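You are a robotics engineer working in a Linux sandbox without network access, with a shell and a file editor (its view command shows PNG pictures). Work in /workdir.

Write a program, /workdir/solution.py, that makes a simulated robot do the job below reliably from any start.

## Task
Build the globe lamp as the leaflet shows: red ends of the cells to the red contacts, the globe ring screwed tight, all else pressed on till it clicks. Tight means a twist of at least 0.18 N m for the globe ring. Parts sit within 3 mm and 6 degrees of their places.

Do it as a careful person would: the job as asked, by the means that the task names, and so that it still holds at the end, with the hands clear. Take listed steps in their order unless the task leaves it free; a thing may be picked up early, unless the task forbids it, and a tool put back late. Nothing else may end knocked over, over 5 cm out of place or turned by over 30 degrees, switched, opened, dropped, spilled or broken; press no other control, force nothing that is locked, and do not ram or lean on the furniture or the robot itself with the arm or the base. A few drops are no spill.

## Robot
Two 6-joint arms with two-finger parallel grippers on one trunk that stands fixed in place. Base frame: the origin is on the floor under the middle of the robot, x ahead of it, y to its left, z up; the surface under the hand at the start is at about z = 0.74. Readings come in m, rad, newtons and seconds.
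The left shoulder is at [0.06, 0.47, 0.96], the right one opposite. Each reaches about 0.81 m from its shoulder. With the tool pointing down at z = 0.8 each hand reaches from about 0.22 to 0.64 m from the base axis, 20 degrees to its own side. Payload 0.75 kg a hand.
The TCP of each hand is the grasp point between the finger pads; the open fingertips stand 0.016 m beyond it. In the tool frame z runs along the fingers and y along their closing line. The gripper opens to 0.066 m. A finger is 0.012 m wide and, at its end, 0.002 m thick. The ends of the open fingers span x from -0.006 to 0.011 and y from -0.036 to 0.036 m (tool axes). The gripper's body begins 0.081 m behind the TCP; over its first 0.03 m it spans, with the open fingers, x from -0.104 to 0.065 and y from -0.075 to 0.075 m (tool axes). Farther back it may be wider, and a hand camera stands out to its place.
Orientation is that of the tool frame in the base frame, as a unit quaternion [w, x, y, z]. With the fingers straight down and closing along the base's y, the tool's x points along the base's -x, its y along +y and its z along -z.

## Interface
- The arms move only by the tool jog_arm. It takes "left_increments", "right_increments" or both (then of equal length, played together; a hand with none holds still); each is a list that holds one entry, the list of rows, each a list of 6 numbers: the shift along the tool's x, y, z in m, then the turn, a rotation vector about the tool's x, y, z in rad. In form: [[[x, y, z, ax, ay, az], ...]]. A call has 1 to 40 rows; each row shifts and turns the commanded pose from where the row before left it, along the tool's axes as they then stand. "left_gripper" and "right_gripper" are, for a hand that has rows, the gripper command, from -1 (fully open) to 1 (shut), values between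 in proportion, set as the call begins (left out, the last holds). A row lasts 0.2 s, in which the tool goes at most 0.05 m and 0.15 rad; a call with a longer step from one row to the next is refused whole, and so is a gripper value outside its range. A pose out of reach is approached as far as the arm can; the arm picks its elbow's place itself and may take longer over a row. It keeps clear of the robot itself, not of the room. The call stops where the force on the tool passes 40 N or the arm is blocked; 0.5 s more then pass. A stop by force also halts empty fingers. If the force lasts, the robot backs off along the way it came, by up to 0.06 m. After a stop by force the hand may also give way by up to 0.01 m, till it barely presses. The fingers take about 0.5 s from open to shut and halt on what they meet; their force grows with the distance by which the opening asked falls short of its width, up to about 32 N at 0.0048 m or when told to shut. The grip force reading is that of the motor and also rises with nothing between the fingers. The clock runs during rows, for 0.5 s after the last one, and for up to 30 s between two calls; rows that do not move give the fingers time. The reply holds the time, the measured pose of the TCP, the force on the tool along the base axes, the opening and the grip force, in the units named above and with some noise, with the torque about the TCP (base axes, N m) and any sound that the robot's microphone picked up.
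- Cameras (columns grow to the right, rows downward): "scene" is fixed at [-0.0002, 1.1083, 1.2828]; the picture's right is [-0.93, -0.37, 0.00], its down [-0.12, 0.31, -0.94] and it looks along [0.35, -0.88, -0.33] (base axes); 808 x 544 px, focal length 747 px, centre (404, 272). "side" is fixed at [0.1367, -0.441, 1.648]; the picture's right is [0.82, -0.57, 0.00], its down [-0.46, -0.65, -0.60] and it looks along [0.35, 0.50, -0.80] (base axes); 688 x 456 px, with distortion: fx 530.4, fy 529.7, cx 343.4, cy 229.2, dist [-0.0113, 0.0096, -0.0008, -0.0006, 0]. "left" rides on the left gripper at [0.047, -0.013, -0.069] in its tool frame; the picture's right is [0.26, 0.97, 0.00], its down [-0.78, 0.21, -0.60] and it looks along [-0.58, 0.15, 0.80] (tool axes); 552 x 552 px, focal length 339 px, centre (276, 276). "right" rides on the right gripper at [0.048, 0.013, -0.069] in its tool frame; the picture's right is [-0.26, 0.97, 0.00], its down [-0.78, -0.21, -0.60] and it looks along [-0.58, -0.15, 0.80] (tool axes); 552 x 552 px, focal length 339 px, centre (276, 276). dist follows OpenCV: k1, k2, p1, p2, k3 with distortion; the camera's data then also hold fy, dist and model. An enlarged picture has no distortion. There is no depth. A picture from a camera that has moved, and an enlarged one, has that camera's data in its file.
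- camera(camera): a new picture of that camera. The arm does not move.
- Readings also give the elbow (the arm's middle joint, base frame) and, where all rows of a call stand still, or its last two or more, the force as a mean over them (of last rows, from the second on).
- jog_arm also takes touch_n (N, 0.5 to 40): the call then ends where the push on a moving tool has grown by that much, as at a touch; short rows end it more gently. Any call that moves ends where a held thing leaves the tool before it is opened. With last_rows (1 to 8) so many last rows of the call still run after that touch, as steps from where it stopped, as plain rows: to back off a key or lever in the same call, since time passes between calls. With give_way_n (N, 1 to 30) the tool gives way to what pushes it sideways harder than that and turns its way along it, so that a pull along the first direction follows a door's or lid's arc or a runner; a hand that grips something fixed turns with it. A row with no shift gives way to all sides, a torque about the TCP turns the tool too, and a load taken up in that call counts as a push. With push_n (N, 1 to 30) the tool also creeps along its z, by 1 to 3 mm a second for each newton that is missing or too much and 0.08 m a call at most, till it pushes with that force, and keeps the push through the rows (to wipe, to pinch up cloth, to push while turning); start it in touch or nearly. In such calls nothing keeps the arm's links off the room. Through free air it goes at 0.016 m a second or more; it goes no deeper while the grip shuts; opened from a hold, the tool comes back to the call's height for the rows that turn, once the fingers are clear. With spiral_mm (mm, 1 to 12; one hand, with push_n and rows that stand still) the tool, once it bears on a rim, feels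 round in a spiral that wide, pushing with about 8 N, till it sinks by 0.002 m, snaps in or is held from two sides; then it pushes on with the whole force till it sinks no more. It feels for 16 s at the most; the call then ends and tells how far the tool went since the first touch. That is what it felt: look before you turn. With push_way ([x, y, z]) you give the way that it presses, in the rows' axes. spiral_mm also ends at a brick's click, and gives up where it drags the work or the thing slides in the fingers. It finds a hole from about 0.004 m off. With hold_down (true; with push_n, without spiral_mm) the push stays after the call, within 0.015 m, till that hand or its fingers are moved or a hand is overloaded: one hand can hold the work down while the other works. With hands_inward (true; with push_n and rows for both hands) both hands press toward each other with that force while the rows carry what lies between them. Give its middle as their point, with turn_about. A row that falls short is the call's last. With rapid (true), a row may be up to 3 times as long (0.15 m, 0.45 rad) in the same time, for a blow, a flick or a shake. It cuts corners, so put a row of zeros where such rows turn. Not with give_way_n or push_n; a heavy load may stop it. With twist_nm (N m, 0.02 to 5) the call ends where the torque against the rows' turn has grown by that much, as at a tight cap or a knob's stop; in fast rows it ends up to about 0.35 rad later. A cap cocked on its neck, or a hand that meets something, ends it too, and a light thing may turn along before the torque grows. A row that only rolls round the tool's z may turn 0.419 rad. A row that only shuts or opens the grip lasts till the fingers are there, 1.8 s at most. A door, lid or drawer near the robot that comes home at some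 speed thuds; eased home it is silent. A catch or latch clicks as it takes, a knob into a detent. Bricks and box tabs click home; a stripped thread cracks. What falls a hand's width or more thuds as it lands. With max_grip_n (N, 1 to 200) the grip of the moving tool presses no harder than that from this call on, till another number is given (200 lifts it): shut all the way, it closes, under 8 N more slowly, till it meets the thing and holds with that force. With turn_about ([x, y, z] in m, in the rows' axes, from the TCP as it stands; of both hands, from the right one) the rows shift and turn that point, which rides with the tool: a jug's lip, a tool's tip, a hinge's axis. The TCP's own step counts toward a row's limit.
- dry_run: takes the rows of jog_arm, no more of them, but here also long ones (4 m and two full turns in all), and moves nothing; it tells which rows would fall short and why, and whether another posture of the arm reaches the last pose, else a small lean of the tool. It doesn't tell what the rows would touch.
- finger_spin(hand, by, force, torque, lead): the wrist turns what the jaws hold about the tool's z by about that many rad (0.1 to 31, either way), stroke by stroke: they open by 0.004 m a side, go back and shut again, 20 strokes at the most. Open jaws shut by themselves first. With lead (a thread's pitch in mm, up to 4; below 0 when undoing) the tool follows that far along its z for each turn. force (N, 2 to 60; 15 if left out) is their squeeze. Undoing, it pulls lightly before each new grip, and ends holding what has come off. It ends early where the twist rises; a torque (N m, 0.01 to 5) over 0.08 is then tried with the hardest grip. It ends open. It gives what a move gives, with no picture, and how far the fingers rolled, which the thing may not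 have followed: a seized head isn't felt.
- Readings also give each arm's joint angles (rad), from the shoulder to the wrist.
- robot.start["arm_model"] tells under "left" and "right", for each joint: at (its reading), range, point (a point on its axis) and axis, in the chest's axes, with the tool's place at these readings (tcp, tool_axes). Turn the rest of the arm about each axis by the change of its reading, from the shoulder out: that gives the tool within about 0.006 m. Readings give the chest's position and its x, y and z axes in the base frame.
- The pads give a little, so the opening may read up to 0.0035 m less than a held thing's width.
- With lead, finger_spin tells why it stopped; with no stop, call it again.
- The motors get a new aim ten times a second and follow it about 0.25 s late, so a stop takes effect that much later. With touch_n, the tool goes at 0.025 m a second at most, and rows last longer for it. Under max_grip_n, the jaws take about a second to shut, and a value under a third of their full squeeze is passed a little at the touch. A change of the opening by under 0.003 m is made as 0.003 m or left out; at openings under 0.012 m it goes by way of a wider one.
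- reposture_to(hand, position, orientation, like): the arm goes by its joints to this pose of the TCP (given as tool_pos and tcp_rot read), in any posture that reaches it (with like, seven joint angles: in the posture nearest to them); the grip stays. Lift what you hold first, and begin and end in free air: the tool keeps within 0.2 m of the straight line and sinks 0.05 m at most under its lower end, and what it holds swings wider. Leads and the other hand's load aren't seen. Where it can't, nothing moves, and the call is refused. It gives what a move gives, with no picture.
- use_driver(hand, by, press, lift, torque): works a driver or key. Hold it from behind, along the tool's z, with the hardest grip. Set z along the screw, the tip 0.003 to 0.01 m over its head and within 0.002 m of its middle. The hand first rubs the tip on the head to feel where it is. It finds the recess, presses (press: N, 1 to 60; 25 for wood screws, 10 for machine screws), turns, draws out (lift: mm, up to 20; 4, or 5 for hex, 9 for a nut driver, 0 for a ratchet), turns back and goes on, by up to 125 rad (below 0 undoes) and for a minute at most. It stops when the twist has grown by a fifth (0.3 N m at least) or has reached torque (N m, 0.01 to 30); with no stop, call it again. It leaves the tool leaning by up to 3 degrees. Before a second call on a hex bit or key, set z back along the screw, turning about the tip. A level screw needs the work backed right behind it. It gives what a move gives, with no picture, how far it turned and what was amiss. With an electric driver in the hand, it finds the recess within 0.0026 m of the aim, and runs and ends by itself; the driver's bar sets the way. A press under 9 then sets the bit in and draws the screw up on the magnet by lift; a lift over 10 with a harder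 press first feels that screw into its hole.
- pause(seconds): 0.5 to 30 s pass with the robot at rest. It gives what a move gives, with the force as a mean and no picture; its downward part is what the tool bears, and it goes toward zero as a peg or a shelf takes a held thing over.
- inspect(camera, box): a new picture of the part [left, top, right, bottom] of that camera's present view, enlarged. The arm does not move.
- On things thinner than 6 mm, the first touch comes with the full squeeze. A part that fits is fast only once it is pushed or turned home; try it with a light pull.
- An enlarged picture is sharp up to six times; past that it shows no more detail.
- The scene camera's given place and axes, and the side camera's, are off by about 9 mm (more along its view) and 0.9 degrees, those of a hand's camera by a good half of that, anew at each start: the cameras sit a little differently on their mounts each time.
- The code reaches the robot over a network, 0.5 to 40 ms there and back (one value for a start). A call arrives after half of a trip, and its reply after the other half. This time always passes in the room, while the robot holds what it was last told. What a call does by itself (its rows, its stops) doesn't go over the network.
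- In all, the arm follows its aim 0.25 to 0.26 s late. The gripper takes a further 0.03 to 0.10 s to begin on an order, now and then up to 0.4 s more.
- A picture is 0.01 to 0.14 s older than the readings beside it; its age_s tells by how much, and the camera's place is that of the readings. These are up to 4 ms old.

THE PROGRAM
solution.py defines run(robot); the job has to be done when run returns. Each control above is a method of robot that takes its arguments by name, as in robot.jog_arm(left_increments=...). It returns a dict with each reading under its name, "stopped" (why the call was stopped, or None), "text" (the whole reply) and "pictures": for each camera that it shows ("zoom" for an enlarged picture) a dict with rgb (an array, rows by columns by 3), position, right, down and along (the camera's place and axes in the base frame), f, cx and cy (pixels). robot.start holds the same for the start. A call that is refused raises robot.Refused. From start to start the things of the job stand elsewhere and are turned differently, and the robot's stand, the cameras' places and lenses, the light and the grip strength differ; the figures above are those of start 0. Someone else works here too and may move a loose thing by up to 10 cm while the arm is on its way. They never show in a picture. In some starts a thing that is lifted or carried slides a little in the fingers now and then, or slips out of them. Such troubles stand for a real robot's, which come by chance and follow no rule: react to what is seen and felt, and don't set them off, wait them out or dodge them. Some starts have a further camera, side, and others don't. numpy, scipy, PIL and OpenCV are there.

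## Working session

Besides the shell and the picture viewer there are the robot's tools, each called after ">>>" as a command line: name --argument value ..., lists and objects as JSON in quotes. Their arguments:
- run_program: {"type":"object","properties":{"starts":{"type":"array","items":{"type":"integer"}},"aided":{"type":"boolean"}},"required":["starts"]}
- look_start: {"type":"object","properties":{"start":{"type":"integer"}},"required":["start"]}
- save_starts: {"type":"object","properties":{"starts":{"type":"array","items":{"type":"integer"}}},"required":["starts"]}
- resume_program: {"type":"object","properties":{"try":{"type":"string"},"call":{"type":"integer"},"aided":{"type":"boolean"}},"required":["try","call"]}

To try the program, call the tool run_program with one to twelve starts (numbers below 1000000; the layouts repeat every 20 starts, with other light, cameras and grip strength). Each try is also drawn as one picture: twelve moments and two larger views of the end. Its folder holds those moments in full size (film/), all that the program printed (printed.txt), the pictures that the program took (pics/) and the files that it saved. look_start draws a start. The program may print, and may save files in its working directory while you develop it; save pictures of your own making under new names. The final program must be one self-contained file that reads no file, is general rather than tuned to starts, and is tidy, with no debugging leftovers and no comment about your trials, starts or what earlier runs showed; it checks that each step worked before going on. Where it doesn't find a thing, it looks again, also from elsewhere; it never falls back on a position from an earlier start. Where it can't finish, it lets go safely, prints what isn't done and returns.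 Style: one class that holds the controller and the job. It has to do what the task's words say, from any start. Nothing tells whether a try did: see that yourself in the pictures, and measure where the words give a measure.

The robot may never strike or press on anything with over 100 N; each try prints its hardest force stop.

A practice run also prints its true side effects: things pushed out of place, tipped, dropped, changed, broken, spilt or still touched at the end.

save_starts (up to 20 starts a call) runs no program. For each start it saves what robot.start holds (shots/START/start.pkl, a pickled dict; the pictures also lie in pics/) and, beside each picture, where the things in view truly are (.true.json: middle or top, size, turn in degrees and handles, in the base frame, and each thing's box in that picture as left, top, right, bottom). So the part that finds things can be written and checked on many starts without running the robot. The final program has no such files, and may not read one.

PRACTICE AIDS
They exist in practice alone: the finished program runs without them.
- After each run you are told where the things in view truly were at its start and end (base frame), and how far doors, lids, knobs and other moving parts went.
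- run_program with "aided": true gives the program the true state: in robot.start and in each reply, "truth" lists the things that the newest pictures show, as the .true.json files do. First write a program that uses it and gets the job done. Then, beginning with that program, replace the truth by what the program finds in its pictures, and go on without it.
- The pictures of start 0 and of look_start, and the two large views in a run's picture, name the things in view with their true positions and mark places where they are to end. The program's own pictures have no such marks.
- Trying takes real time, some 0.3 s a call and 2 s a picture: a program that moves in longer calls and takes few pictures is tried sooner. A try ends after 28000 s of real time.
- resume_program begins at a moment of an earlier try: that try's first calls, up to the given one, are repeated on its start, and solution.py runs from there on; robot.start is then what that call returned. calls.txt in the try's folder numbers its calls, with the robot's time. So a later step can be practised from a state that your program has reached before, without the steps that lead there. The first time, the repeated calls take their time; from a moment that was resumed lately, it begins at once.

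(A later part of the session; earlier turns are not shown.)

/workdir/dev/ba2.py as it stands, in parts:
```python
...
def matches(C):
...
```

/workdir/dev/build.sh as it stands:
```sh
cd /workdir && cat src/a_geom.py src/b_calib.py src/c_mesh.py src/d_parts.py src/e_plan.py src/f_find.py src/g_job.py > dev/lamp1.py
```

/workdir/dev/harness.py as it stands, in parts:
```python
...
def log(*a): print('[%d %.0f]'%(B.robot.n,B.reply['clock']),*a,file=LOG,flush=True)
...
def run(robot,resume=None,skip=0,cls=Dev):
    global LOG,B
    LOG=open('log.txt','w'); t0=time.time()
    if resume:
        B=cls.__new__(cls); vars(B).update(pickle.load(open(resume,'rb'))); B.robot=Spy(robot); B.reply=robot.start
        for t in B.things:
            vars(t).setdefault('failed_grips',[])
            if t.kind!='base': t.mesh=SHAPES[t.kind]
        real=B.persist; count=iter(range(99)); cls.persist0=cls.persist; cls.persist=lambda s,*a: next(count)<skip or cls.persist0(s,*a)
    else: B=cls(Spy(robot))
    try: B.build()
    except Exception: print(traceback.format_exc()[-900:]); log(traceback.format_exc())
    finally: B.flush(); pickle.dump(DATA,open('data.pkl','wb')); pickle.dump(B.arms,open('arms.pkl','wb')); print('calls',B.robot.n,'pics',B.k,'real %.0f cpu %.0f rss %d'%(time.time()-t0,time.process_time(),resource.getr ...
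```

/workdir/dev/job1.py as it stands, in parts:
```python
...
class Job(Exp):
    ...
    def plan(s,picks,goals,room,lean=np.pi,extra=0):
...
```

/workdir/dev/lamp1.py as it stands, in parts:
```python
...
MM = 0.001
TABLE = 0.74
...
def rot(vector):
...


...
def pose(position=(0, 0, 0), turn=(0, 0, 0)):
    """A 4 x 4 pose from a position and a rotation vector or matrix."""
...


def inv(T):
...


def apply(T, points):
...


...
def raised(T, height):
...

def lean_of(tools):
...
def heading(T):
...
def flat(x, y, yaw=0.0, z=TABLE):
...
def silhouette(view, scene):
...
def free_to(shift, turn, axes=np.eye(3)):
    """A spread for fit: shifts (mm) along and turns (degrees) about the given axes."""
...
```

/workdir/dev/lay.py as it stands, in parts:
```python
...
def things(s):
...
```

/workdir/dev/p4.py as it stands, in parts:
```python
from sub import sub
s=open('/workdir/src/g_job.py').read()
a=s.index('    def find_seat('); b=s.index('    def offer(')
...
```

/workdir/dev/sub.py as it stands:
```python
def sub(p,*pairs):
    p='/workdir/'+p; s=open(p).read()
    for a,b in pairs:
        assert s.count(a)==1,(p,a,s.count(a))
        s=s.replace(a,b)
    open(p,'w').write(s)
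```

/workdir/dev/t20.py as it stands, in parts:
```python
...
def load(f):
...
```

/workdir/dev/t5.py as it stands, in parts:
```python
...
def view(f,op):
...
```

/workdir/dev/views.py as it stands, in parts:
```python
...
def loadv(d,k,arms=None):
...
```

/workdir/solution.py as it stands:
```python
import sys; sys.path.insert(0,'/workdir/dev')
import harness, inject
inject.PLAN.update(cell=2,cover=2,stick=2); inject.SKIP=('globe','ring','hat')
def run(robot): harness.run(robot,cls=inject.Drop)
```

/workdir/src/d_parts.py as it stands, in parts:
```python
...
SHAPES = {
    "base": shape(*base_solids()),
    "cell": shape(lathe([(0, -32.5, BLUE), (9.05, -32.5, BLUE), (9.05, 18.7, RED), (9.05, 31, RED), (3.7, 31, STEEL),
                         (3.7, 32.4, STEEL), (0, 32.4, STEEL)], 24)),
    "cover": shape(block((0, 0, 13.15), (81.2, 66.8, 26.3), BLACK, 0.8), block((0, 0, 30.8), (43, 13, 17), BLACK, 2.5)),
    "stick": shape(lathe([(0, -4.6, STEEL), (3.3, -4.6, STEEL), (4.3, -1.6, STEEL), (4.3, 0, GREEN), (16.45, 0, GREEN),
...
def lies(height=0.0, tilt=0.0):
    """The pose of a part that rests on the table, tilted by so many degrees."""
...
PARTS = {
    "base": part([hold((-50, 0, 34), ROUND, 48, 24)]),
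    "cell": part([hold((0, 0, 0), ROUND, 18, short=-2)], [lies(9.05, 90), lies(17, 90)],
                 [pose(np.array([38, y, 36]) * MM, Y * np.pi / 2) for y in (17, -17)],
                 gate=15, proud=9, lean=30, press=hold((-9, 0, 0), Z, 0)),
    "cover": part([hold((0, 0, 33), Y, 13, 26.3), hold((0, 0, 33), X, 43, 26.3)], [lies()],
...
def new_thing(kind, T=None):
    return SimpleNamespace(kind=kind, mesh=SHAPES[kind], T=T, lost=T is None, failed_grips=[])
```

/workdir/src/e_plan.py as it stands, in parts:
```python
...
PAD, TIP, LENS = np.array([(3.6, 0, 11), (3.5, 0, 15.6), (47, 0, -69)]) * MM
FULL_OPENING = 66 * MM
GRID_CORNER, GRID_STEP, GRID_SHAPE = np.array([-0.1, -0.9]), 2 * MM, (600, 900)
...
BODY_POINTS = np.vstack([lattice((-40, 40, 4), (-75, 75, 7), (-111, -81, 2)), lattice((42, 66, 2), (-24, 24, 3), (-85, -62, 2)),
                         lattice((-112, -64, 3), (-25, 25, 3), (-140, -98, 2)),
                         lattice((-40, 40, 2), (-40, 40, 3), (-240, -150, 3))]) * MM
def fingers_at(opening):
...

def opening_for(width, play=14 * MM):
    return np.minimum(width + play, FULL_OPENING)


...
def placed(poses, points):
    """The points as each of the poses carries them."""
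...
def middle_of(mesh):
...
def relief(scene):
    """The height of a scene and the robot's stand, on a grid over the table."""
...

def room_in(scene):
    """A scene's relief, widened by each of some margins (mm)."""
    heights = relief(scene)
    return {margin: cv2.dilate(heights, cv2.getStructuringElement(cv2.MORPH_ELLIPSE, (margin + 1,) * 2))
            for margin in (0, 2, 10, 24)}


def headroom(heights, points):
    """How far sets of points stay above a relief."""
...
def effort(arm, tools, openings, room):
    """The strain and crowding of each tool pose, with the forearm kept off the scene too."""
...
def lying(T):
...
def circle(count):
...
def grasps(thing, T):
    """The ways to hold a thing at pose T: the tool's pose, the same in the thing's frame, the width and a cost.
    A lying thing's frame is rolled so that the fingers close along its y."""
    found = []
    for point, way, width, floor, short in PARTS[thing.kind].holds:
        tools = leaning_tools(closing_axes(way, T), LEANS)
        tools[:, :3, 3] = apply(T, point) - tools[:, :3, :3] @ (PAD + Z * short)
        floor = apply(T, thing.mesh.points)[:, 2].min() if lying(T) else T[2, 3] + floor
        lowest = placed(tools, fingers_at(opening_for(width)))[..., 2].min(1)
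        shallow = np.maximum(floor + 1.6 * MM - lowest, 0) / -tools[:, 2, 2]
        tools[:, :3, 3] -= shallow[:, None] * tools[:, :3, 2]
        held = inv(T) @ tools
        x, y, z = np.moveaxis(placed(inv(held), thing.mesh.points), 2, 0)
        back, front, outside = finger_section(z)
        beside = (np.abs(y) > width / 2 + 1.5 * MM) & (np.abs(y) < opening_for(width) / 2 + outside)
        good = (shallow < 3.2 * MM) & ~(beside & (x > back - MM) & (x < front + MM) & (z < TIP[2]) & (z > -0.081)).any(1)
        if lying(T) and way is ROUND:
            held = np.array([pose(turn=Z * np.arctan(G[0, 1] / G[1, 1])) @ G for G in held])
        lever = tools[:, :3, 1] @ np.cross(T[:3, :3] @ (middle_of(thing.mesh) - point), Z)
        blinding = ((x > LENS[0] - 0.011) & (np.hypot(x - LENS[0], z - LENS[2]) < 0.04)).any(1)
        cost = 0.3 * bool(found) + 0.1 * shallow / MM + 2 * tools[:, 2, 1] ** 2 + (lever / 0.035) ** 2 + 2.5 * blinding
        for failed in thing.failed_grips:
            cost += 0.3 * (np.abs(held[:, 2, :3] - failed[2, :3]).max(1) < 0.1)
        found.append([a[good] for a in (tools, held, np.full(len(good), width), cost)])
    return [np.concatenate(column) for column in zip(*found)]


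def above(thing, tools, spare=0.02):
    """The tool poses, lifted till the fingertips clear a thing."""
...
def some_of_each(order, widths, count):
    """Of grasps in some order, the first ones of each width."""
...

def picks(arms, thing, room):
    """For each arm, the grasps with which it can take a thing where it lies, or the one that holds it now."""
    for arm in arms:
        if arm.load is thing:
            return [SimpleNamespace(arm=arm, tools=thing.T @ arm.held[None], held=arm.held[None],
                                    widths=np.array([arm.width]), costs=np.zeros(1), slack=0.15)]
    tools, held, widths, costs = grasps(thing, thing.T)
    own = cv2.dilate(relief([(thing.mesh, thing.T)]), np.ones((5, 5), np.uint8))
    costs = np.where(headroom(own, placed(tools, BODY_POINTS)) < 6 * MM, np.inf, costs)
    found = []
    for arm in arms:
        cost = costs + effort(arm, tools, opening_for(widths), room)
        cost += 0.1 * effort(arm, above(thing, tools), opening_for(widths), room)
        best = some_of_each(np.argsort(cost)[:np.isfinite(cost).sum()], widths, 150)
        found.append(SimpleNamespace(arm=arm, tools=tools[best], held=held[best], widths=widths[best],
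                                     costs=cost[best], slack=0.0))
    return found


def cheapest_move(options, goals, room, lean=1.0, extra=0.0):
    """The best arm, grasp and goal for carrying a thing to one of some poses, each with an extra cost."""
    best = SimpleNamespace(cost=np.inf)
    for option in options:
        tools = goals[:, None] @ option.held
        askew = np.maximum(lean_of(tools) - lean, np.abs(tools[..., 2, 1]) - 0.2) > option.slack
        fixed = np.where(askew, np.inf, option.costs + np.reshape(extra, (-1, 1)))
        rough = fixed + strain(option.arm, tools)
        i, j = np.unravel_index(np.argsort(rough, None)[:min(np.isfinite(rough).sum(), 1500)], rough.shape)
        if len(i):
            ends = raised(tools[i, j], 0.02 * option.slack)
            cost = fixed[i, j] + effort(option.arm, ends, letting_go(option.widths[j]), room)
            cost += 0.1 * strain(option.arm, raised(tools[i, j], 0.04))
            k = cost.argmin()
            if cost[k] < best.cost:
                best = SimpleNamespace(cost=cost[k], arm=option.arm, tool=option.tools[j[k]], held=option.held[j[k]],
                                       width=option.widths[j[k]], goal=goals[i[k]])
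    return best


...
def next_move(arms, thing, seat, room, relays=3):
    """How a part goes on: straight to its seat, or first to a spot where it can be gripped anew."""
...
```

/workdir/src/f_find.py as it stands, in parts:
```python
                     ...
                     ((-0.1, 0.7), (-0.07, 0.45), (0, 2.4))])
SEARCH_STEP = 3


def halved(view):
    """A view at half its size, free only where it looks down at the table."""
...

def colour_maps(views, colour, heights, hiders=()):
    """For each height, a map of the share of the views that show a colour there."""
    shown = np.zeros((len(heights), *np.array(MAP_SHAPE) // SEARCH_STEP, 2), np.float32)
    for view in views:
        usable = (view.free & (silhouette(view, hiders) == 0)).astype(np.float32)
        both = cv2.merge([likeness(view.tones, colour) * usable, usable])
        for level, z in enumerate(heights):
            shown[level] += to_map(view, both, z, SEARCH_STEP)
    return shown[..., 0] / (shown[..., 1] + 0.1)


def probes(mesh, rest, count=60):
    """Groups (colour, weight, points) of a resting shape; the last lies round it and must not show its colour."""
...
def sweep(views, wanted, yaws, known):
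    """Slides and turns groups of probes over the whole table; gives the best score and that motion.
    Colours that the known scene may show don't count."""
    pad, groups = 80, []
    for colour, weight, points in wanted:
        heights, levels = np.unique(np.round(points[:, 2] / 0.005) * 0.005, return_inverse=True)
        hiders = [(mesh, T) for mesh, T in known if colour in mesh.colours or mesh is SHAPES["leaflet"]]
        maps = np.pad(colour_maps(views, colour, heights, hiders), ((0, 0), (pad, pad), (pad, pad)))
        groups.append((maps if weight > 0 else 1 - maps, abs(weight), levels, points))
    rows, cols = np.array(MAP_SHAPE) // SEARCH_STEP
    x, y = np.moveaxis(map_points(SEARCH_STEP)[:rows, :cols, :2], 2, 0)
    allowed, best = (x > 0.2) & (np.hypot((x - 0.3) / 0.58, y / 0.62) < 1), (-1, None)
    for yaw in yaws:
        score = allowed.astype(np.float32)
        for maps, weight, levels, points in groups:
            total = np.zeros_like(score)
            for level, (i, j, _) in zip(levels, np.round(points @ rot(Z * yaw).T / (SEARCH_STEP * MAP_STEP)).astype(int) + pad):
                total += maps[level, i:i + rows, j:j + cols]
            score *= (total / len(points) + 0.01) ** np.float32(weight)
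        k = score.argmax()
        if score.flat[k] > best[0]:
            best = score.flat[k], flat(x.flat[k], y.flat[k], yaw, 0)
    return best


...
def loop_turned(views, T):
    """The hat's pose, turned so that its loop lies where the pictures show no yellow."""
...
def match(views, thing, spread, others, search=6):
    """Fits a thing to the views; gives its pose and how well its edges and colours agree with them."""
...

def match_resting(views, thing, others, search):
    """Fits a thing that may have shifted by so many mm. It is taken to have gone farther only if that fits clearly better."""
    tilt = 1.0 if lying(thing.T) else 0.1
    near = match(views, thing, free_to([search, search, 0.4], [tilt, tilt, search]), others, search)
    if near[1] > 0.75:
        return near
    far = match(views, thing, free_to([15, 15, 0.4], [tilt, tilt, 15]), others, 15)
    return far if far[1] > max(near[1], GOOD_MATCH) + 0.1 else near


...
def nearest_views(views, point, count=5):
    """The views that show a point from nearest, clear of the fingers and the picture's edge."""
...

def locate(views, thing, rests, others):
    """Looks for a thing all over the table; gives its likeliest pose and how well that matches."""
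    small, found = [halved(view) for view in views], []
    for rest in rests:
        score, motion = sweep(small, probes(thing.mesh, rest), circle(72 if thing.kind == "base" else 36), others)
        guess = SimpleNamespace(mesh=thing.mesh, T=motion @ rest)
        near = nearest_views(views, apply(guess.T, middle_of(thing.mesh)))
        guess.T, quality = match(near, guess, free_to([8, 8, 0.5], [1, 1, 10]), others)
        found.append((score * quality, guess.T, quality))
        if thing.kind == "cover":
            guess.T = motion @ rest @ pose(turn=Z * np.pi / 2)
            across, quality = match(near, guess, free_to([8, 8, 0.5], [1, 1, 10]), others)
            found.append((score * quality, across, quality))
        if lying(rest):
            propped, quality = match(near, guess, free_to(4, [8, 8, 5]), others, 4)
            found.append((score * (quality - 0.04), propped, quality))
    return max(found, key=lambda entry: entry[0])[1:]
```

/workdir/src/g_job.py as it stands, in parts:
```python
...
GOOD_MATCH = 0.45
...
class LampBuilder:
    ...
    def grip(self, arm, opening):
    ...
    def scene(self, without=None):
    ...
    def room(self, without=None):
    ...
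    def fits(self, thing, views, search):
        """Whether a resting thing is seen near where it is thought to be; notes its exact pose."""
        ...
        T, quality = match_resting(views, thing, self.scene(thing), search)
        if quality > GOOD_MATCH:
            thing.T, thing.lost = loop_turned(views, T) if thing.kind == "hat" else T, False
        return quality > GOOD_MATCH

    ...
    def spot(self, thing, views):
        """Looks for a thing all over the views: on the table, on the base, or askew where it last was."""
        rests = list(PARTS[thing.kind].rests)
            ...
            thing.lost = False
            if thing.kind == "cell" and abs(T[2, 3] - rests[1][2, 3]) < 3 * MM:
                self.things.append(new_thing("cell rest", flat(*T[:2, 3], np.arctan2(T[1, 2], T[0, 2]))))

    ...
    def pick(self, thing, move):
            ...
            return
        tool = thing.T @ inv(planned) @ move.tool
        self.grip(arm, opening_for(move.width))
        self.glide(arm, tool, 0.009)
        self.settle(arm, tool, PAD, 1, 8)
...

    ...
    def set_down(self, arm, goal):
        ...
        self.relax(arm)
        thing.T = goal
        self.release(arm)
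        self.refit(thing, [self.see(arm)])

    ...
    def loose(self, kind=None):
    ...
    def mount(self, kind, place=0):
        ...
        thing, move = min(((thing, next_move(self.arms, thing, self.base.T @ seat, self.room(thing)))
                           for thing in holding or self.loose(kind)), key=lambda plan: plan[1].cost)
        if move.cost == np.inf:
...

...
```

View /workdir/dev/a.jpg

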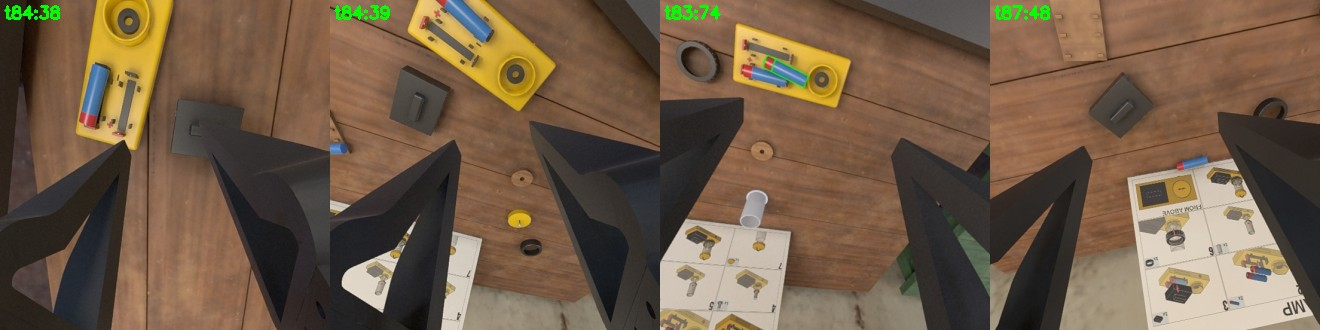

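```bash
cd /workdir/dev; cat > p.py <<'E'
from sub import sub
import re
s=open('/workdir/src/f_find.py').read()
s=s[:s.index('def locate(')]+'''def match_near(views, mesh, T, spread, others, search=6):
    return match(nearest_views(views, apply(T, middle_of(mesh))), SimpleNamespace(mesh=mesh, T=T), spread, others, search)


def locate(views, thing, rests, others):
    """Looks for a thing all over the table; gives its likeliest pose and how well that matches."""
    small, found = [halved(view) for view in views], []
    for rest in rests:
        score, motion = sweep(small, probes(thing.mesh, rest), circle(72 if thing.kind == "base" else 36), others)
        for turn in [np.eye(4)] + LOOKALIKES.get(thing.kind, []):
            T, quality = match_near(views, thing.mesh, motion @ rest @ turn, free_to([8, 8, 0.5], [1, 1, 10]), others)
            found.append((score * quality, T, quality))
            if lying(rest):
                T, quality = match_near(views, thing.mesh, T, free_to(4, [8, 8, 5]), others, 4)
                found.append((score * (quality - 0.04), T, quality))
    return max(found, key=lambda entry: entry[0])[1:]


def locate_fallen(views, thing, others):
    """As locate, for a part that may also lie on top of something, or lean on it."""
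    rests = PARTS[thing.kind].rests
    T, quality = locate(views, thing, [*rests, raised(rests[0], 24 * MM), raised(rests[0], 38 * MM)], others)
    found = [(quality + 0.06, T, quality)]
    tilts = [rot(Z * way) @ X * angle for angle in (0.35, 0.75) for way in circle(6)]
    for start in (T, thing.T) if quality < 0.8 else ():
        middle = apply(start, middle_of(thing.mesh))
        for tilt in [0 * X] + tilts:
            guess = pose(middle, tilt) @ pose(-middle) @ start
            guess = raised(guess, max(TABLE - apply(guess, thing.mesh.points)[:, 2].min(), 0))
            guess, share = match_near(views, thing.mesh, guess, free_to(8, 15), others, 8)
            found.append((share, guess, share))
    return max(found, key=lambda entry: entry[0])[1:]
'''
open('/workdir/src/f_find.py','w').write(s)
sub('src/f_find.py',
('''SEARCH_STEP = 3
''','''SEARCH_STEP = 3
LOOKALIKES = {"cover": [pose(turn=Z * np.pi / 2)], "cell": [pose(-Z * 14 * MM, X * np.pi)]}
'''),
('''        usable = (view.free & (silhouette(view, hiders) == 0)).astype(np.float32)
''','''        usable = (view.free & (silhouette(view, hiders) == 0)).astype(np.float32)
'''),
('''        hiders = [(mesh, T) for mesh, T in known if colour in mesh.colours or mesh is SHAPES["leaflet"]]
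''','''        hiders = [(mesh if mesh is SHAPES["leaflet"] else coloured(mesh, colour), T) for mesh, T in known]
'''),
('''def colour_maps(''','''def coloured(mesh, colour):
    return SimpleNamespace(points=mesh.points, faces=mesh.faces[mesh.colours == colour])


def colour_maps('''))
s=open('/workdir/src/g_job.py').read()
a=s.index('        """Looks for a thing all over the views'); b=s.index('        if quality > GOOD_MATCH:\n            thing.T = loop_turned(nearest')
s=s[:a]+'''        """Looks for a thing all over the views."""
        if thing.handled and thing is not self.base:
            T, quality = locate_fallen(views, thing, self.scene(thing))
        else:
            T, quality = locate(views, thing, PARTS[thing.kind].rests, self.scene(thing))
'''+s[b:]
open('/workdir/src/g_job.py','w').write(s)
sub('src/g_job.py',
('''            if thing.kind == "cell" and abs(T[2, 3] - rests[1][2, 3]) < 3 * MM:''','''            if thing.kind == "cell" and not thing.handled and T[2, 3] > TABLE + 14 * MM:'''),
('''        tool = thing.T @ inv(planned) @ move.tool
        self.grip(arm, opening_for(move.width))
''','''        tool, thing.handled = thing.T @ inv(planned) @ move.tool, True
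        self.grip(arm, opening_for(move.width))
'''),
('''                           for thing in holding or self.loose(kind)), key=lambda plan: plan[1].cost)''',
'''                           for thing in holding or self.loose(kind)), key=lambda plan: plan[1].cost - 9 * plan[0].handled)'''))
sub('src/d_parts.py',('''lost=T is None, failed_grips=[])''','''lost=T is None, handled=False, failed_grips=[])'''))
sub('src/f_find.py',
('''    tilt = 1.0 if lying(thing.T) else 0.1
    near = match(views, thing, free_to([search, search, 0.4], [tilt, tilt, search]), others, search)
''','''    rise, tilt = (3, 4) if propped(thing) else (0.4, 1.0 if lying(thing.T) else 0.1)
    near = match(views, thing, free_to([search, search, rise], [tilt, tilt, search]), others, search)
'''),('free_to([15, 15, 0.4]','free_to([15, 15, rise]'),
('''def match_resting(''','''def propped(thing):
    """Whether a thing lies in none of its usual ways."""
    return all(abs(thing.T[2, 3] - rest[2, 3]) > 4 * MM or abs(np.arccos(0.999999 * thing.T[2, 2]) - np.arccos(rest[2, 2])) > 0.1
               for rest in PARTS[thing.kind].rests)


def match_resting('''))
sub('src/e_plan.py',
('''        floor = apply(T, thing.mesh.points)[:, 2].min() if lying(T) else T[2, 3] + floor
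        lowest = placed(tools, fingers_at(opening_for(width)))[..., 2].min(1)
        shallow = np.maximum(floor + 1.6 * MM - lowest, 0) / -tools[:, 2, 2]
''','''        floor, upright = (apply(T, thing.mesh.points)[:, 2].min(), tools) if lying(T) else (floor, inv(T) @ tools)
        lowest = placed(upright, fingers_at(opening_for(width)))[..., 2].min(1)
        shallow = np.maximum(floor + 1.6 * MM - lowest, 0) / np.maximum(-upright[:, 2, 2], 0.1)
'''),
('''def picks(arms, thing, room):
    """For each arm, the grasps with which it can take a thing where it lies, or the one that holds it now."""
''','''def picks(arms, thing, room, offsets=(0,)):
    """For each arm, the grasps with which it can take a thing where it lies, or the one that holds it now.
    Where the thing is hemmed in, the open fingers come down off its middle, by offsets that are shares of their play."""
'''),
('''    found = []
    for arm in arms:
        cost = costs + effort(arm, tools, opening_for(widths), room)
''','''    aside = np.outer(offsets, (opening_for(widths) - widths) / 2).ravel()
    tools, held, widths, costs = (np.concatenate([column] * len(offsets)) for column in (tools, held, widths, costs))
    tools[:, :3, 3] += aside[:, None] * tools[:, :3, 1]
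    found = []
    for arm in arms:
        cost = costs + (aside / 0.008) ** 2 + effort(arm, tools, opening_for(widths), room)
'''),
('''                                     costs=cost[best], slack=0.0))
''','''                                     costs=cost[best], slack=0.0))
    if len(offsets) == 1 and not any(len(option.costs) for option in found):
        return picks(arms, thing, room, np.outer((0.6, 1.1, 1.6) if thing.kind == "cell" else 0.6, (1, -1)).ravel())
'''))
E
python3 p.py; sh build.sh; sed -i "s/vars(t).setdefault('failed_grips',\[\])/&; vars(t).setdefault('handled',False)/" harness.py
cat > t27.py <<'E'
from views import *
import re
def fmt(T): return '%s tilt %.0f yaw %.0f'%((T[:3,3]*1000-(0,0,740)).round(),np.degrees(np.arccos(np.clip(T[2,2],-1,1))),np.degrees(np.arctan2(T[1,2],T[0,2]) if lying(T) else heading(T)))
def case(run,k,kind):
    d='/workdir/runs/'+run
    st=[pickle.load(open(f,'rb')) for f in glob.glob(d+'/state*.pkl')]; s=max((s for s in st if s.get('k',0)<k),key=lambda s:s.get('k',0))
    B=LampBuilder.__new__(LampBuilder); vars(B).update(s)
    for j in range(s['k']+1,k):
        p=pickle.load(open(d+'/v%03d.pkl'%j,'rb'))
        if 'base' in p['shown']: B.base.T=p['shown']['base'][0]
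    for t in B.things: t.handled=False
    arms={a.name:a for a in B.arms}; views=[loadv(d,j,arms) for j in range(k,k+3)]
    t=B.loose(kind)[0]; B.things=[x for x in B.things if x.kind!=kind]+[t]; t.handled=True; t.lost=True; t.T=raised(B.base.T@PARTS[kind].seats[0],0.03)
    t0=time.time(); T,q=locate_fallen(views,t,B.scene(t)); t.T=T; t1=time.time()
    m=next_move(B.arms,t,B.base.T@PARTS[kind].seats[-1],B.room(t))
    print(run[-7:],k,kind,'q %.2f'%q,fmt(T),'propped',propped(t),'cost %.1f'%m.cost,*(['lean %.0f aside %.0f'%(np.degrees(lean_of(m.tool)),1000*apply(inv(m.tool)@T,middle_of(t.mesh))[1])] if m.cost<99 else []),'%.0fs %.0fs'%(t1-t0,time.time()-t1),flush=True)
if __name__=='__main__':
  for run in sys.argv[1:]:
    seen=set(); last=None
    for l in open('/workdir/runs/%s/log.txt'%run):
        if 'INJECT' in l and 'back' in l: kind=l.split()[3]; last=k+1
        m=re.search(r'pic \[(\d+)\]',l)
        if m: k=int(m[1])
        if 'TRUTH' in l and last: case(run,last,kind); last=None
E
(python3 t27.py 038_start84 038_start86 038_start87 > o1.txt 2>&1 &  python3 t27.py 038_start83 > o2.txt 2>&1; wait); cat o1.txt o2.txt
```

```text
start84 33 cell q 0.89 [ 577. -167.   17.] tilt 90 yaw -54 propped False cost 1.3 lean 11 aside 0 4s 0s
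start84 44 cell q 0.93 [350. -91.   9.] tilt 90 yaw -90 propped False cost inf 5s 0s
start86 33 cell q 0.92 [379. -80.  10.] tilt 89 yaw -89 propped False cost 0.6 lean 7 aside 0 5s 0s
start86 39 cell q 0.88 [370. -59.   9.] tilt 90 yaw -90 propped False cost inf 4s 0s
start87 33 cell q 0.91 [685. -57.  17.] tilt 90 yaw -91 propped False cost inf 2s 0s
start87 39 cell q 0.92 [685. -57.  17.] tilt 90 yaw -91 propped False cost inf 2s 0s
start83 33 cell q 0.91 [296.  83.  43.] tilt 78 yaw -100 propped True cost 0.1 lean 8 aside 0 4s 0s
start83 39 cell q 0.96 [290. 173.  47.] tilt 90 yaw 92 propped True cost 0.7 lean 7 aside -0 3s 0s
start83 66 cell q 0.92 [299.  88.  37.] tilt 89 yaw -91 propped True cost 0.7 lean 8 aside -0 13s 0s
start83 73 cell q 0.88 [283. 118.  47.] tilt 92 yaw -101 propped True cost 2.4 lean 15 aside -8 3s 0s
start83 85 cover q 0.89 [320.  73.  23.] tilt 45 yaw -99 propped True cost 1.4 lean 16 aside 0 10s 0s
```

```bash
cd /workdir/dev; cat > p.py <<'E'
from sub import sub
s=open('/workdir/src/e_plan.py').read()
a=s.index('def picks('); b=s.index('def cheapest_move')
s=s[:a]+'''def picks(arms, thing, room, play=PLAY):
    """For each arm, the grasps with which it can take a thing where it lies, or the one that holds it now.
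    Where the thing is hemmed in, the fingers open less and may edge in past its neighbours."""
    for arm in arms:
        if arm.load is thing:
            return [SimpleNamespace(arm=arm, tools=thing.T @ arm.held[None], held=arm.held[None],
                                    widths=np.array([arm.width]), costs=np.zeros(1), play=play, slack=0.15)]
    tools, held, widths, costs = grasps(thing, thing.T)
    own = cv2.dilate(relief([(thing.mesh, thing.T)]), np.ones((5, 5), np.uint8))
    costs = np.where(headroom(own, placed(tools, BODY_POINTS)) < 6 * MM, np.inf, costs)
    found, openings = [], opening_for(widths, play)
    for arm in arms:
        cost = costs + effort(arm, tools, openings, room) + 0.1 * effort(arm, above(thing, tools), openings, room)
        best = some_of_each(np.argsort(cost)[:np.isfinite(cost).sum()], widths, 150)
        found.append(SimpleNamespace(arm=arm, tools=tools[best], held=held[best], widths=widths[best],
                                     costs=cost[best], play=play, slack=0.0))
    if play == PLAY and not any(len(option.costs) for option in found):
        yielding = np.maximum(cv2.erode(room[0], disc(6)), room_in([])[2])
        return picks(arms, thing, {**room, 2: yielding}, 5 * MM)
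    return found


'''+s[b:]
open('/workdir/src/e_plan.py','w').write(s)
sub('src/e_plan.py',
('FULL_OPENING = 66 * MM','FULL_OPENING, PLAY = 66 * MM, 14 * MM'),
('play=14 * MM','play=PLAY'),
('''def room_in(scene):
    """A scene's relief, widened by each of some margins (mm)."""
    heights = relief(scene)
    return {margin: cv2.dilate(heights, cv2.getStructuringElement(cv2.MORPH_ELLIPSE, (margin + 1,) * 2))
            for margin in (0, 2, 10, 24)}
''','''def disc(radius):
    """The grid's cells within so many mm of one."""
    return cv2.getStructuringElement(cv2.MORPH_ELLIPSE, (2 * round(radius * MM / GRID_STEP) + 1,) * 2)


def room_in(scene):
    """A scene's relief, widened by each of some margins (mm)."""
    heights = relief(scene)
    return {margin: cv2.dilate(heights, disc(margin)) for margin in (0, 2, 10, 24)}
'''),
('good = (shallow < 3.2 * MM) & ~(beside & (x > back - MM) & (x < front + MM) & (z < TIP[2]) & (z > -0.081)).any(1)',
'''in_the_way = beside & (x > back - MM) & (x < front + MM) & (z < TIP[2]) & (z > -0.081)
        good = (shallow + min(short, 0) < 3.2 * MM) & ~in_the_way.any(1)'''),
('width=option.widths[j[k]], goal','width=option.widths[j[k]], play=option.play, goal'))
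s=open('/workdir/src/f_find.py').read()
s=s[:s.index('def propped(')]+s[s.index('def match_resting'):]
open('/workdir/src/f_find.py','w').write(s.replace('if propped(thing)','if thing.fallen'))
sub('src/d_parts.py',('handled=False,','handled=False, fallen=False,'))
sub('src/g_job.py',
('''        if thing.handled and thing is not self.base:
''','''        thing.fallen = thing.handled and thing is not self.base
        if thing.fallen:
'''),
('''        self.grip(arm, opening_for(move.width))
''','''        self.grip(arm, opening_for(move.width, move.play))
'''),
('''        thing.T = goal
''','''        thing.T = goal
        thing.fallen &= thing.lost
'''))
E
python3 p.py; sh build.sh; sed -i "s/'propped',propped(t),//; s/'lean %.0f aside %.0f'%(np.degrees(lean_of(m.tool)),1000\*apply(inv(m.tool)@T,middle_of(t.mesh))\[1\])/'lean %.0f play %.0f'%(np.degrees(lean_of(m.tool)),m.play*1000)/" t27.py
cat > t28.py <<'E'
from t27 import *
s=pickle.load(open('/workdir/runs/038_start87/state164.pkl','rb')); B=LampBuilder.__new__(LampBuilder); vars(B).update(s)
t=B.loose('cell')[0]; leaf=B.things[0].T
for name,f in (('leaflet',lambda g: leaf@inv(lies())@pose((0,-g*MM,0))@lies(9.05,90)),('base',lambda g:B.base.T@inv(lies())@pose((0.02,(41.2+g)*MM,0))@lies(9.05,90)),('stand',lambda g:flat(0.205+g*MM,-0.2,1.57,0)@lies(9.05,90))):
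    for g in (7,9,13,18,25,35):
        t.T=f(g); m=next_move(B.arms,t,B.base.T@PARTS['cell'].seats[1],B.room(t))
        print(name,g,fmt(t.T),'cost %.1f'%m.cost,*(['lean %.0f play %.0f'%(np.degrees(lean_of(m.tool)),m.play*1000),m.final] if m.cost<99 else []))
print(apply(inv(leaf),(0.692,-0.057,0.749))*1000)
E
(python3 t27.py 038_start84 038_start86 > o1.txt 2>&1 &  python3 t28.py > o2.txt 2>&1; wait); cat o1.txt o2.txt
```

```text
start84 33 cell q 0.89 [ 577. -167.   17.] tilt 90 yaw -54 cost 1.3 lean 11 play 14 4s 0s
start84 44 cell q 0.93 [350. -91.   9.] tilt 90 yaw -90 cost 0.5 lean 7 play 5 4s 0s
start86 33 cell q 0.92 [379. -80.  10.] tilt 89 yaw -89 cost 0.6 lean 7 play 14 4s 0s
start86 39 cell q 0.88 [370. -59.   9.] tilt 90 yaw -90 cost 0.4 lean 8 play 5 3s 0s
leaflet 7 [708.   7.   9.] tilt 90 yaw -98 cost inf
leaflet 9 [706.   7.   9.] tilt 90 yaw -98 cost inf
leaflet 13 [702.   8.   9.] tilt 90 yaw -98 cost inf
leaflet 18 [697.   9.   9.] tilt 90 yaw -98 cost inf
leaflet 25 [690.   9.   9.] tilt 90 yaw -98 cost inf
leaflet 35 [680.  11.   9.] tilt 90 yaw -98 cost inf
base 7 [336. -40.   9.] tilt 90 yaw -90 cost inf
base 9 [338. -40.   9.] tilt 90 yaw -90 cost inf
base 13 [342. -40.   9.] tilt 90 yaw -90 cost 1.0 lean 11 play 5 True
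base 18 [347. -41.   9.] tilt 90 yaw -90 cost 0.7 lean 8 play 5 True
base 25 [354. -41.   9.] tilt 90 yaw -90 cost 1.0 lean 11 play 14 True
base 35 [364. -41.   9.] tilt 90 yaw -90 cost 0.7 lean 8 play 14 True
stand 7 [ 212. -200.    9.] tilt 90 yaw 90 cost inf
stand 9 [ 214. -200.    9.] tilt 90 yaw 90 cost inf
stand 13 [ 218. -200.    9.] tilt 90 yaw 90 cost inf
stand 18 [ 223. -200.    9.] tilt 90 yaw 90 cost inf
stand 25 [ 230. -200.    9.] tilt 90 yaw 90 cost inf
stand 35 [ 240. -200.    9.] tilt 90 yaw 90 cost 1.4 lean 15 play 14 True
[ 65.6 -14.    9. ]
```

```bash
cd /workdir/dev; cat > p.py <<'E'
from sub import sub
sub('src/e_plan.py',
('''        yielding = np.maximum(cv2.erode(room[0], disc(6)), room_in([])[2])
        return picks(arms, thing, {**room, 2: yielding}, 5 * MM)
''','''        return picks(arms, thing, {**room, 2: np.maximum(room[0] - 0.02, room_in([])[2])}, 5 * MM)
'''),
('''def disc(radius):
    """The grid's cells within so many mm of one."""
    return cv2.getStructuringElement(cv2.MORPH_ELLIPSE, (2 * round(radius * MM / GRID_STEP) + 1,) * 2)


''',''),
('''    return {margin: cv2.dilate(heights, disc(margin)) for margin in (0, 2, 10, 24)}
''','''    return {margin: cv2.dilate(heights, cv2.getStructuringElement(cv2.MORPH_ELLIPSE, (margin + 1,) * 2))
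            for margin in (0, 2, 10, 24)}
'''))
E
python3 p.py; sh build.sh; python3 t28.py | grep base; sed -i 's/cell=2,cover=2,stick=2/cell=1,cover=1,stick=2,hat=1/; s/inject.SKIP=.*/inject.SKIP=("ring",)/' ../solution.py; cat ../solution.py
```

```text
base 7 [336. -40.   9.] tilt 90 yaw -90 cost 1.0 lean 11 play 5 True
base 9 [338. -40.   9.] tilt 90 yaw -90 cost 1.0 lean 11 play 5 True
base 13 [342. -40.   9.] tilt 90 yaw -90 cost 1.0 lean 11 play 5 True
base 18 [347. -41.   9.] tilt 90 yaw -90 cost 0.7 lean 8 play 5 True
base 25 [354. -41.   9.] tilt 90 yaw -90 cost 1.0 lean 11 play 14 True
base 35 [364. -41.   9.] tilt 90 yaw -90 cost 0.7 lean 8 play 14 True
import sys; sys.path.insert(0,'/workdir/dev')
import harness, inject
inject.PLAN.update(cell=1,cover=1,stick=2,hat=1); inject.SKIP=("ring",)
def run(robot): harness.run(robot,cls=inject.Drop)
```

>>> run_program --starts '[84,86,83,80]' --aided true

```text
start 84: the program ran to its end; ended at 1000 s after 519 calls; force stops 1, the hardest at 54 N; side effects: none; picture: runs/039_start84/film.png
truly, at the start (base frame, m): lamp base middle [0.511, -0.004, 0.761], turned -77.0 degrees; lamp globe middle [0.387, 0.229, 0.78], turned -110.0 degrees; lamp cell middle [0.544, -0.19, 0.757], turned -54.0 degrees; lamp cell middle [0.579, -0.165, 0.757], turned -54.0 degrees; cell cover middle [0.407, -0.062, 0.759], turned 7.0 degrees; light stick middle [0.617, 0.05, 0.753], turned -147.0 degrees; globe ring middle [0.614, 0.348, 0.749], turned 46.0 degrees; lamp hat middle [0.54, 0.246, 0.756], turned -136.0 degrees; wooden ring middle [0.436, 0.168, 0.745], turned -76.0 degrees; cell rest middle [0.56, -0.179, 0.746], turned -54.0 degrees
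truly, at the end (base frame, m): lamp base middle [0.282, -0.02, 0.761], turned -94.0 degrees; lamp globe middle [0.286, 0.029, 0.817], turned -128.0 degrees; lamp cell middle [0.297, -0.059, 0.776], turned -93.0 degrees; lamp cell middle [0.263, -0.057, 0.777], turned -94.0 degrees; cell cover middle [0.28, -0.058, 0.784], turned 87.0 degrees; light stick middle [0.286, 0.03, 0.79], turned -100.0 degrees; globe ring middle [0.614, 0.348, 0.749], turned 46.0 degrees; lamp hat middle [0.286, 0.029, 0.865], turned -92.0 degrees; wooden ring middle [0.436, 0.168, 0.745], turned -76.0 degrees
Trouble: the cell slipped out of the fingers
Trouble: the cell slipped out of the fingers
Trouble: the cover slipped out of the fingers
Trouble: the stick slipped out of the fingers
Trouble: the stick slipped out of the fingers
Trouble: the stick is not seen in the fingers
Trouble: the hat slipped out of the fingers
The lamp is built.
calls 519 pics 119 real 1395 cpu 185 rss 457

start 86: the program ran to its end; ended at 569 s after 232 calls; force stops 0; side effects: none; picture: runs/039_start86/film.png
truly, at the start (base frame, m): lamp base middle [0.454, 0.006, 0.761], turned -119.0 degrees; lamp globe middle [0.708, 0.207, 0.78], turned -108.0 degrees; lamp cell middle [0.438, -0.155, 0.757], turned -109.0 degrees; lamp cell middle [0.48, -0.17, 0.757], turned -109.0 degrees; cell cover middle [0.588, -0.328, 0.759], turned 62.0 degrees; light stick middle [0.588, 0.024, 0.753], turned 78.0 degrees; globe ring middle [0.506, 0.303, 0.749], turned 106.0 degrees; lamp hat middle [0.596, 0.28, 0.756], turned -47.0 degrees; cell rest middle [0.457, -0.162, 0.746], turned -109.0 degrees; wooden ring middle [0.493, 0.174, 0.745], turned -91.0 degrees
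truly, at the end (base frame, m): lamp base middle [0.31, 0.005, 0.761], turned -89.0 degrees; lamp globe middle [0.708, 0.207, 0.78], turned -108.0 degrees; lamp cell middle [0.682, -0.076, 0.749], turned -91.0 degrees; lamp cell middle [0.328, -0.033, 0.776], turned -90.0 degrees; cell cover middle [0.588, -0.328, 0.759], turned 62.0 degrees; light stick middle [0.588, 0.024, 0.753], turned 78.0 degrees; globe ring middle [0.506, 0.303, 0.749], turned 106.0 degrees; lamp hat middle [0.596, 0.28, 0.756], turned -47.0 degrees
Trouble: the cell slipped out of the fingers
Trouble: the cell slipped out of the fingers
Trouble: the cell is out of the hands' reach
Trouble: the cell is out of the hands' reach
Trouble: the cell is out of the hands' reach
Trouble: the cell is out of the hands' reach
Trouble: the cell is out of the hands' reach
Trouble: the cell is out of the hands' reach
Trouble: the cell is out of the hands' reach
Trouble: the cell is out of the hands' reach
Trouble: the cell is out of the hands' reach
Not done: the second cell, the cell cover, the light stick, the globe, the globe ring, tightening the ring, the hat
calls 232 pics 71 real 771 cpu 108 rss 457

start 83: the program ran to its end; ended at 896 s after 400 calls; force stops 0; side effects: none; picture: runs/039_start83/film.png
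truly, at the start (base frame, m): lamp base middle [0.36, 0.245, 0.761], turned 22.0 degrees; lamp globe middle [0.579, 0.102, 0.78], turned -63.0 degrees; lamp cell middle [0.311, -0.158, 0.757], turned -55.0 degrees; lamp cell middle [0.347, -0.133, 0.757], turned -55.0 degrees; cell cover middle [0.596, -0.125, 0.759], turned 178.0 degrees; light stick middle [0.505, -0.153, 0.753], turned 3.0 degrees; globe ring middle [0.308, -0.015, 0.749], turned 69.0 degrees; lamp hat middle [0.482, -0.048, 0.756], turned -38.0 degrees; cell rest middle [0.328, -0.146, 0.746], turned -55.0 degrees; wooden ring middle [0.448, 0.099, 0.745], turned -93.0 degrees
truly, at the end (base frame, m): lamp base middle [0.222, 0.16, 0.761], turned -84.0 degrees; lamp globe middle [0.579, 0.102, 0.78], turned -63.0 degrees; lamp cell middle [0.278, 0.053, 0.749], turned 178.0 degrees; lamp cell middle [0.286, 0.123, 0.749], turned -88.0 degrees; cell cover middle [0.596, -0.125, 0.759], turned 178.0 degrees; light stick middle [0.505, -0.153, 0.753], turned 3.0 degrees; globe ring middle [0.342, -0.042, 0.749], turned 80.0 degrees; lamp hat middle [0.482, -0.048, 0.756], turned -38.0 degrees; cell rest middle [0.331, -0.144, 0.746], turned -54.0 degrees
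Trouble: the cell slipped out of the fingers
Trouble: the cell slipped out of the fingers
Trouble: the cell is not where it was
Trouble: the cell has moved in the fingers
Trouble: the cell is not where it was
Trouble: the base is not where it was
Trouble: the base is nowhere to be seen
Trouble: the base is not where it was
Trouble: the cell is out of the hands' reach
Trouble: the cell is out of the hands' reach
Trouble: the cell is out of the hands' reach
Not done: the second cell, the cell cover, the light stick, the globe, the globe ring, tightening the ring, the hat
calls 400 pics 120 real 1325 cpu 139 rss 457

start 80: the program ran to its end; ended at 2061 s after 814 calls; force stops 0; side effects: lamp cell on the floor; picture: runs/039_start80/film.png
truly, at the start (base frame, m): lamp base middle [0.522, 0.026, 0.761], turned 120.0 degrees; lamp globe middle [0.333, 0.102, 0.78], turned 28.0 degrees; lamp cell middle [0.356, -0.094, 0.757], turned -74.0 degrees; lamp cell middle [0.398, -0.082, 0.757], turned -74.0 degrees; cell cover middle [0.541, -0.275, 0.759], turned -54.0 degrees; light stick middle [0.528, 0.172, 0.757], turned -134.0 degrees; globe ring middle [0.623, 0.279, 0.749], turned 17.0 degrees; lamp hat middle [0.369, 0.275, 0.756], turned -161.0 degrees; cell rest middle [0.375, -0.089, 0.746], turned -74.0 degrees; wooden ring middle [0.524, 0.207, 0.745], turned -80.0 degrees
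truly, at the end (base frame, m): lamp base middle [0.361, -0.278, 0.761], turned -121.0 degrees; lamp globe middle [0.333, 0.102, 0.78], turned 28.0 degrees; lamp cell middle [-0.001, 0.347, 0.009], turned 11.0 degrees; lamp cell middle [0.357, -0.32, 0.776], turned -121.0 degrees; cell cover middle [0.541, -0.275, 0.759], turned -54.0 degrees; light stick middle [0.528, 0.172, 0.757], turned -134.0 degrees; globe ring middle [0.623, 0.279, 0.749], turned 17.0 degrees; lamp hat middle [0.369, 0.275, 0.756], turned -161.0 degrees
Trouble: the cell slipped out of the fingers
Trouble: the cell is nowhere to be seen
Trouble: the cell is nowhere to be seen
Trouble: the cell is nowhere to be seen
Trouble: the cell is not where it was
Trouble: the cell is nowhere to be seen
Trouble: the cell is nowhere to be seen
Trouble: the cell is nowhere to be seen
Trouble: the cell is nowhere to be seen
Trouble: the cell is nowhere to be seen
Trouble: the cell is nowhere to be seen
Trouble: the cell is nowhere to be seen
Trouble: the cell is nowhere to be seen
Trouble: the cell is nowhere to be seen
Not done: the second cell, the cell cover, the light stick, the globe, the globe ring, tightening the ring, the hat
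calls 814 pics 338 real 2286 cpu 242 rss 457
```

```bash
cd /workdir; ls; ls runs | tail -8; cat dev/sol_dev.py; cat dev/inj.sh; wc -l src/*.py
```

```text
dev
pics
runs
shots
solution.py
src
start0
038_start83
038_start84
038_start86
038_start87
039_start80
039_start83
039_start84
039_start86
import sys; sys.path.insert(0,'/workdir/dev')
import harness
def run(robot): harness.run(robot)
for d in "$@"; do echo "#### $d"; grep -E "INJECT|TRUTH|OFFER|SAY|PRESS|PICK|\*\* .*force" /workdir/runs/$d/log.txt | grep -v "slipped out" | sed -E 's/ +/ /g; s/\.[0-9]?( |\])/\1/g; s/\[ /[/g; s/^\[([0-9]+) [0-9]+\]/\1/; s/(PICK .* lean [0-9>]*).*/\1/; s/ cost [0-9]+//; s/TRUTH (lamp|cell|light|globe) /T /; s/found middle/f/; s/SAY Trouble: the/!/' | cut -c1-75 | awk '!($2=="!"&&seen[$3$4$5$6]++>0) && !($2=="T"&&seen[$4$5$6$10]++>0)' | tr '\n' ';'; echo; done
   210 src/a_geom.py
   169 src/b_calib.py
   236 src/c_mesh.py
   100 src/d_parts.py
   331 src/e_plan.py
   188 src/f_find.py
   651 src/g_job.py
    96 src/t_ctl0.py
   173 src/t_ctl1.py
  2154 total
```

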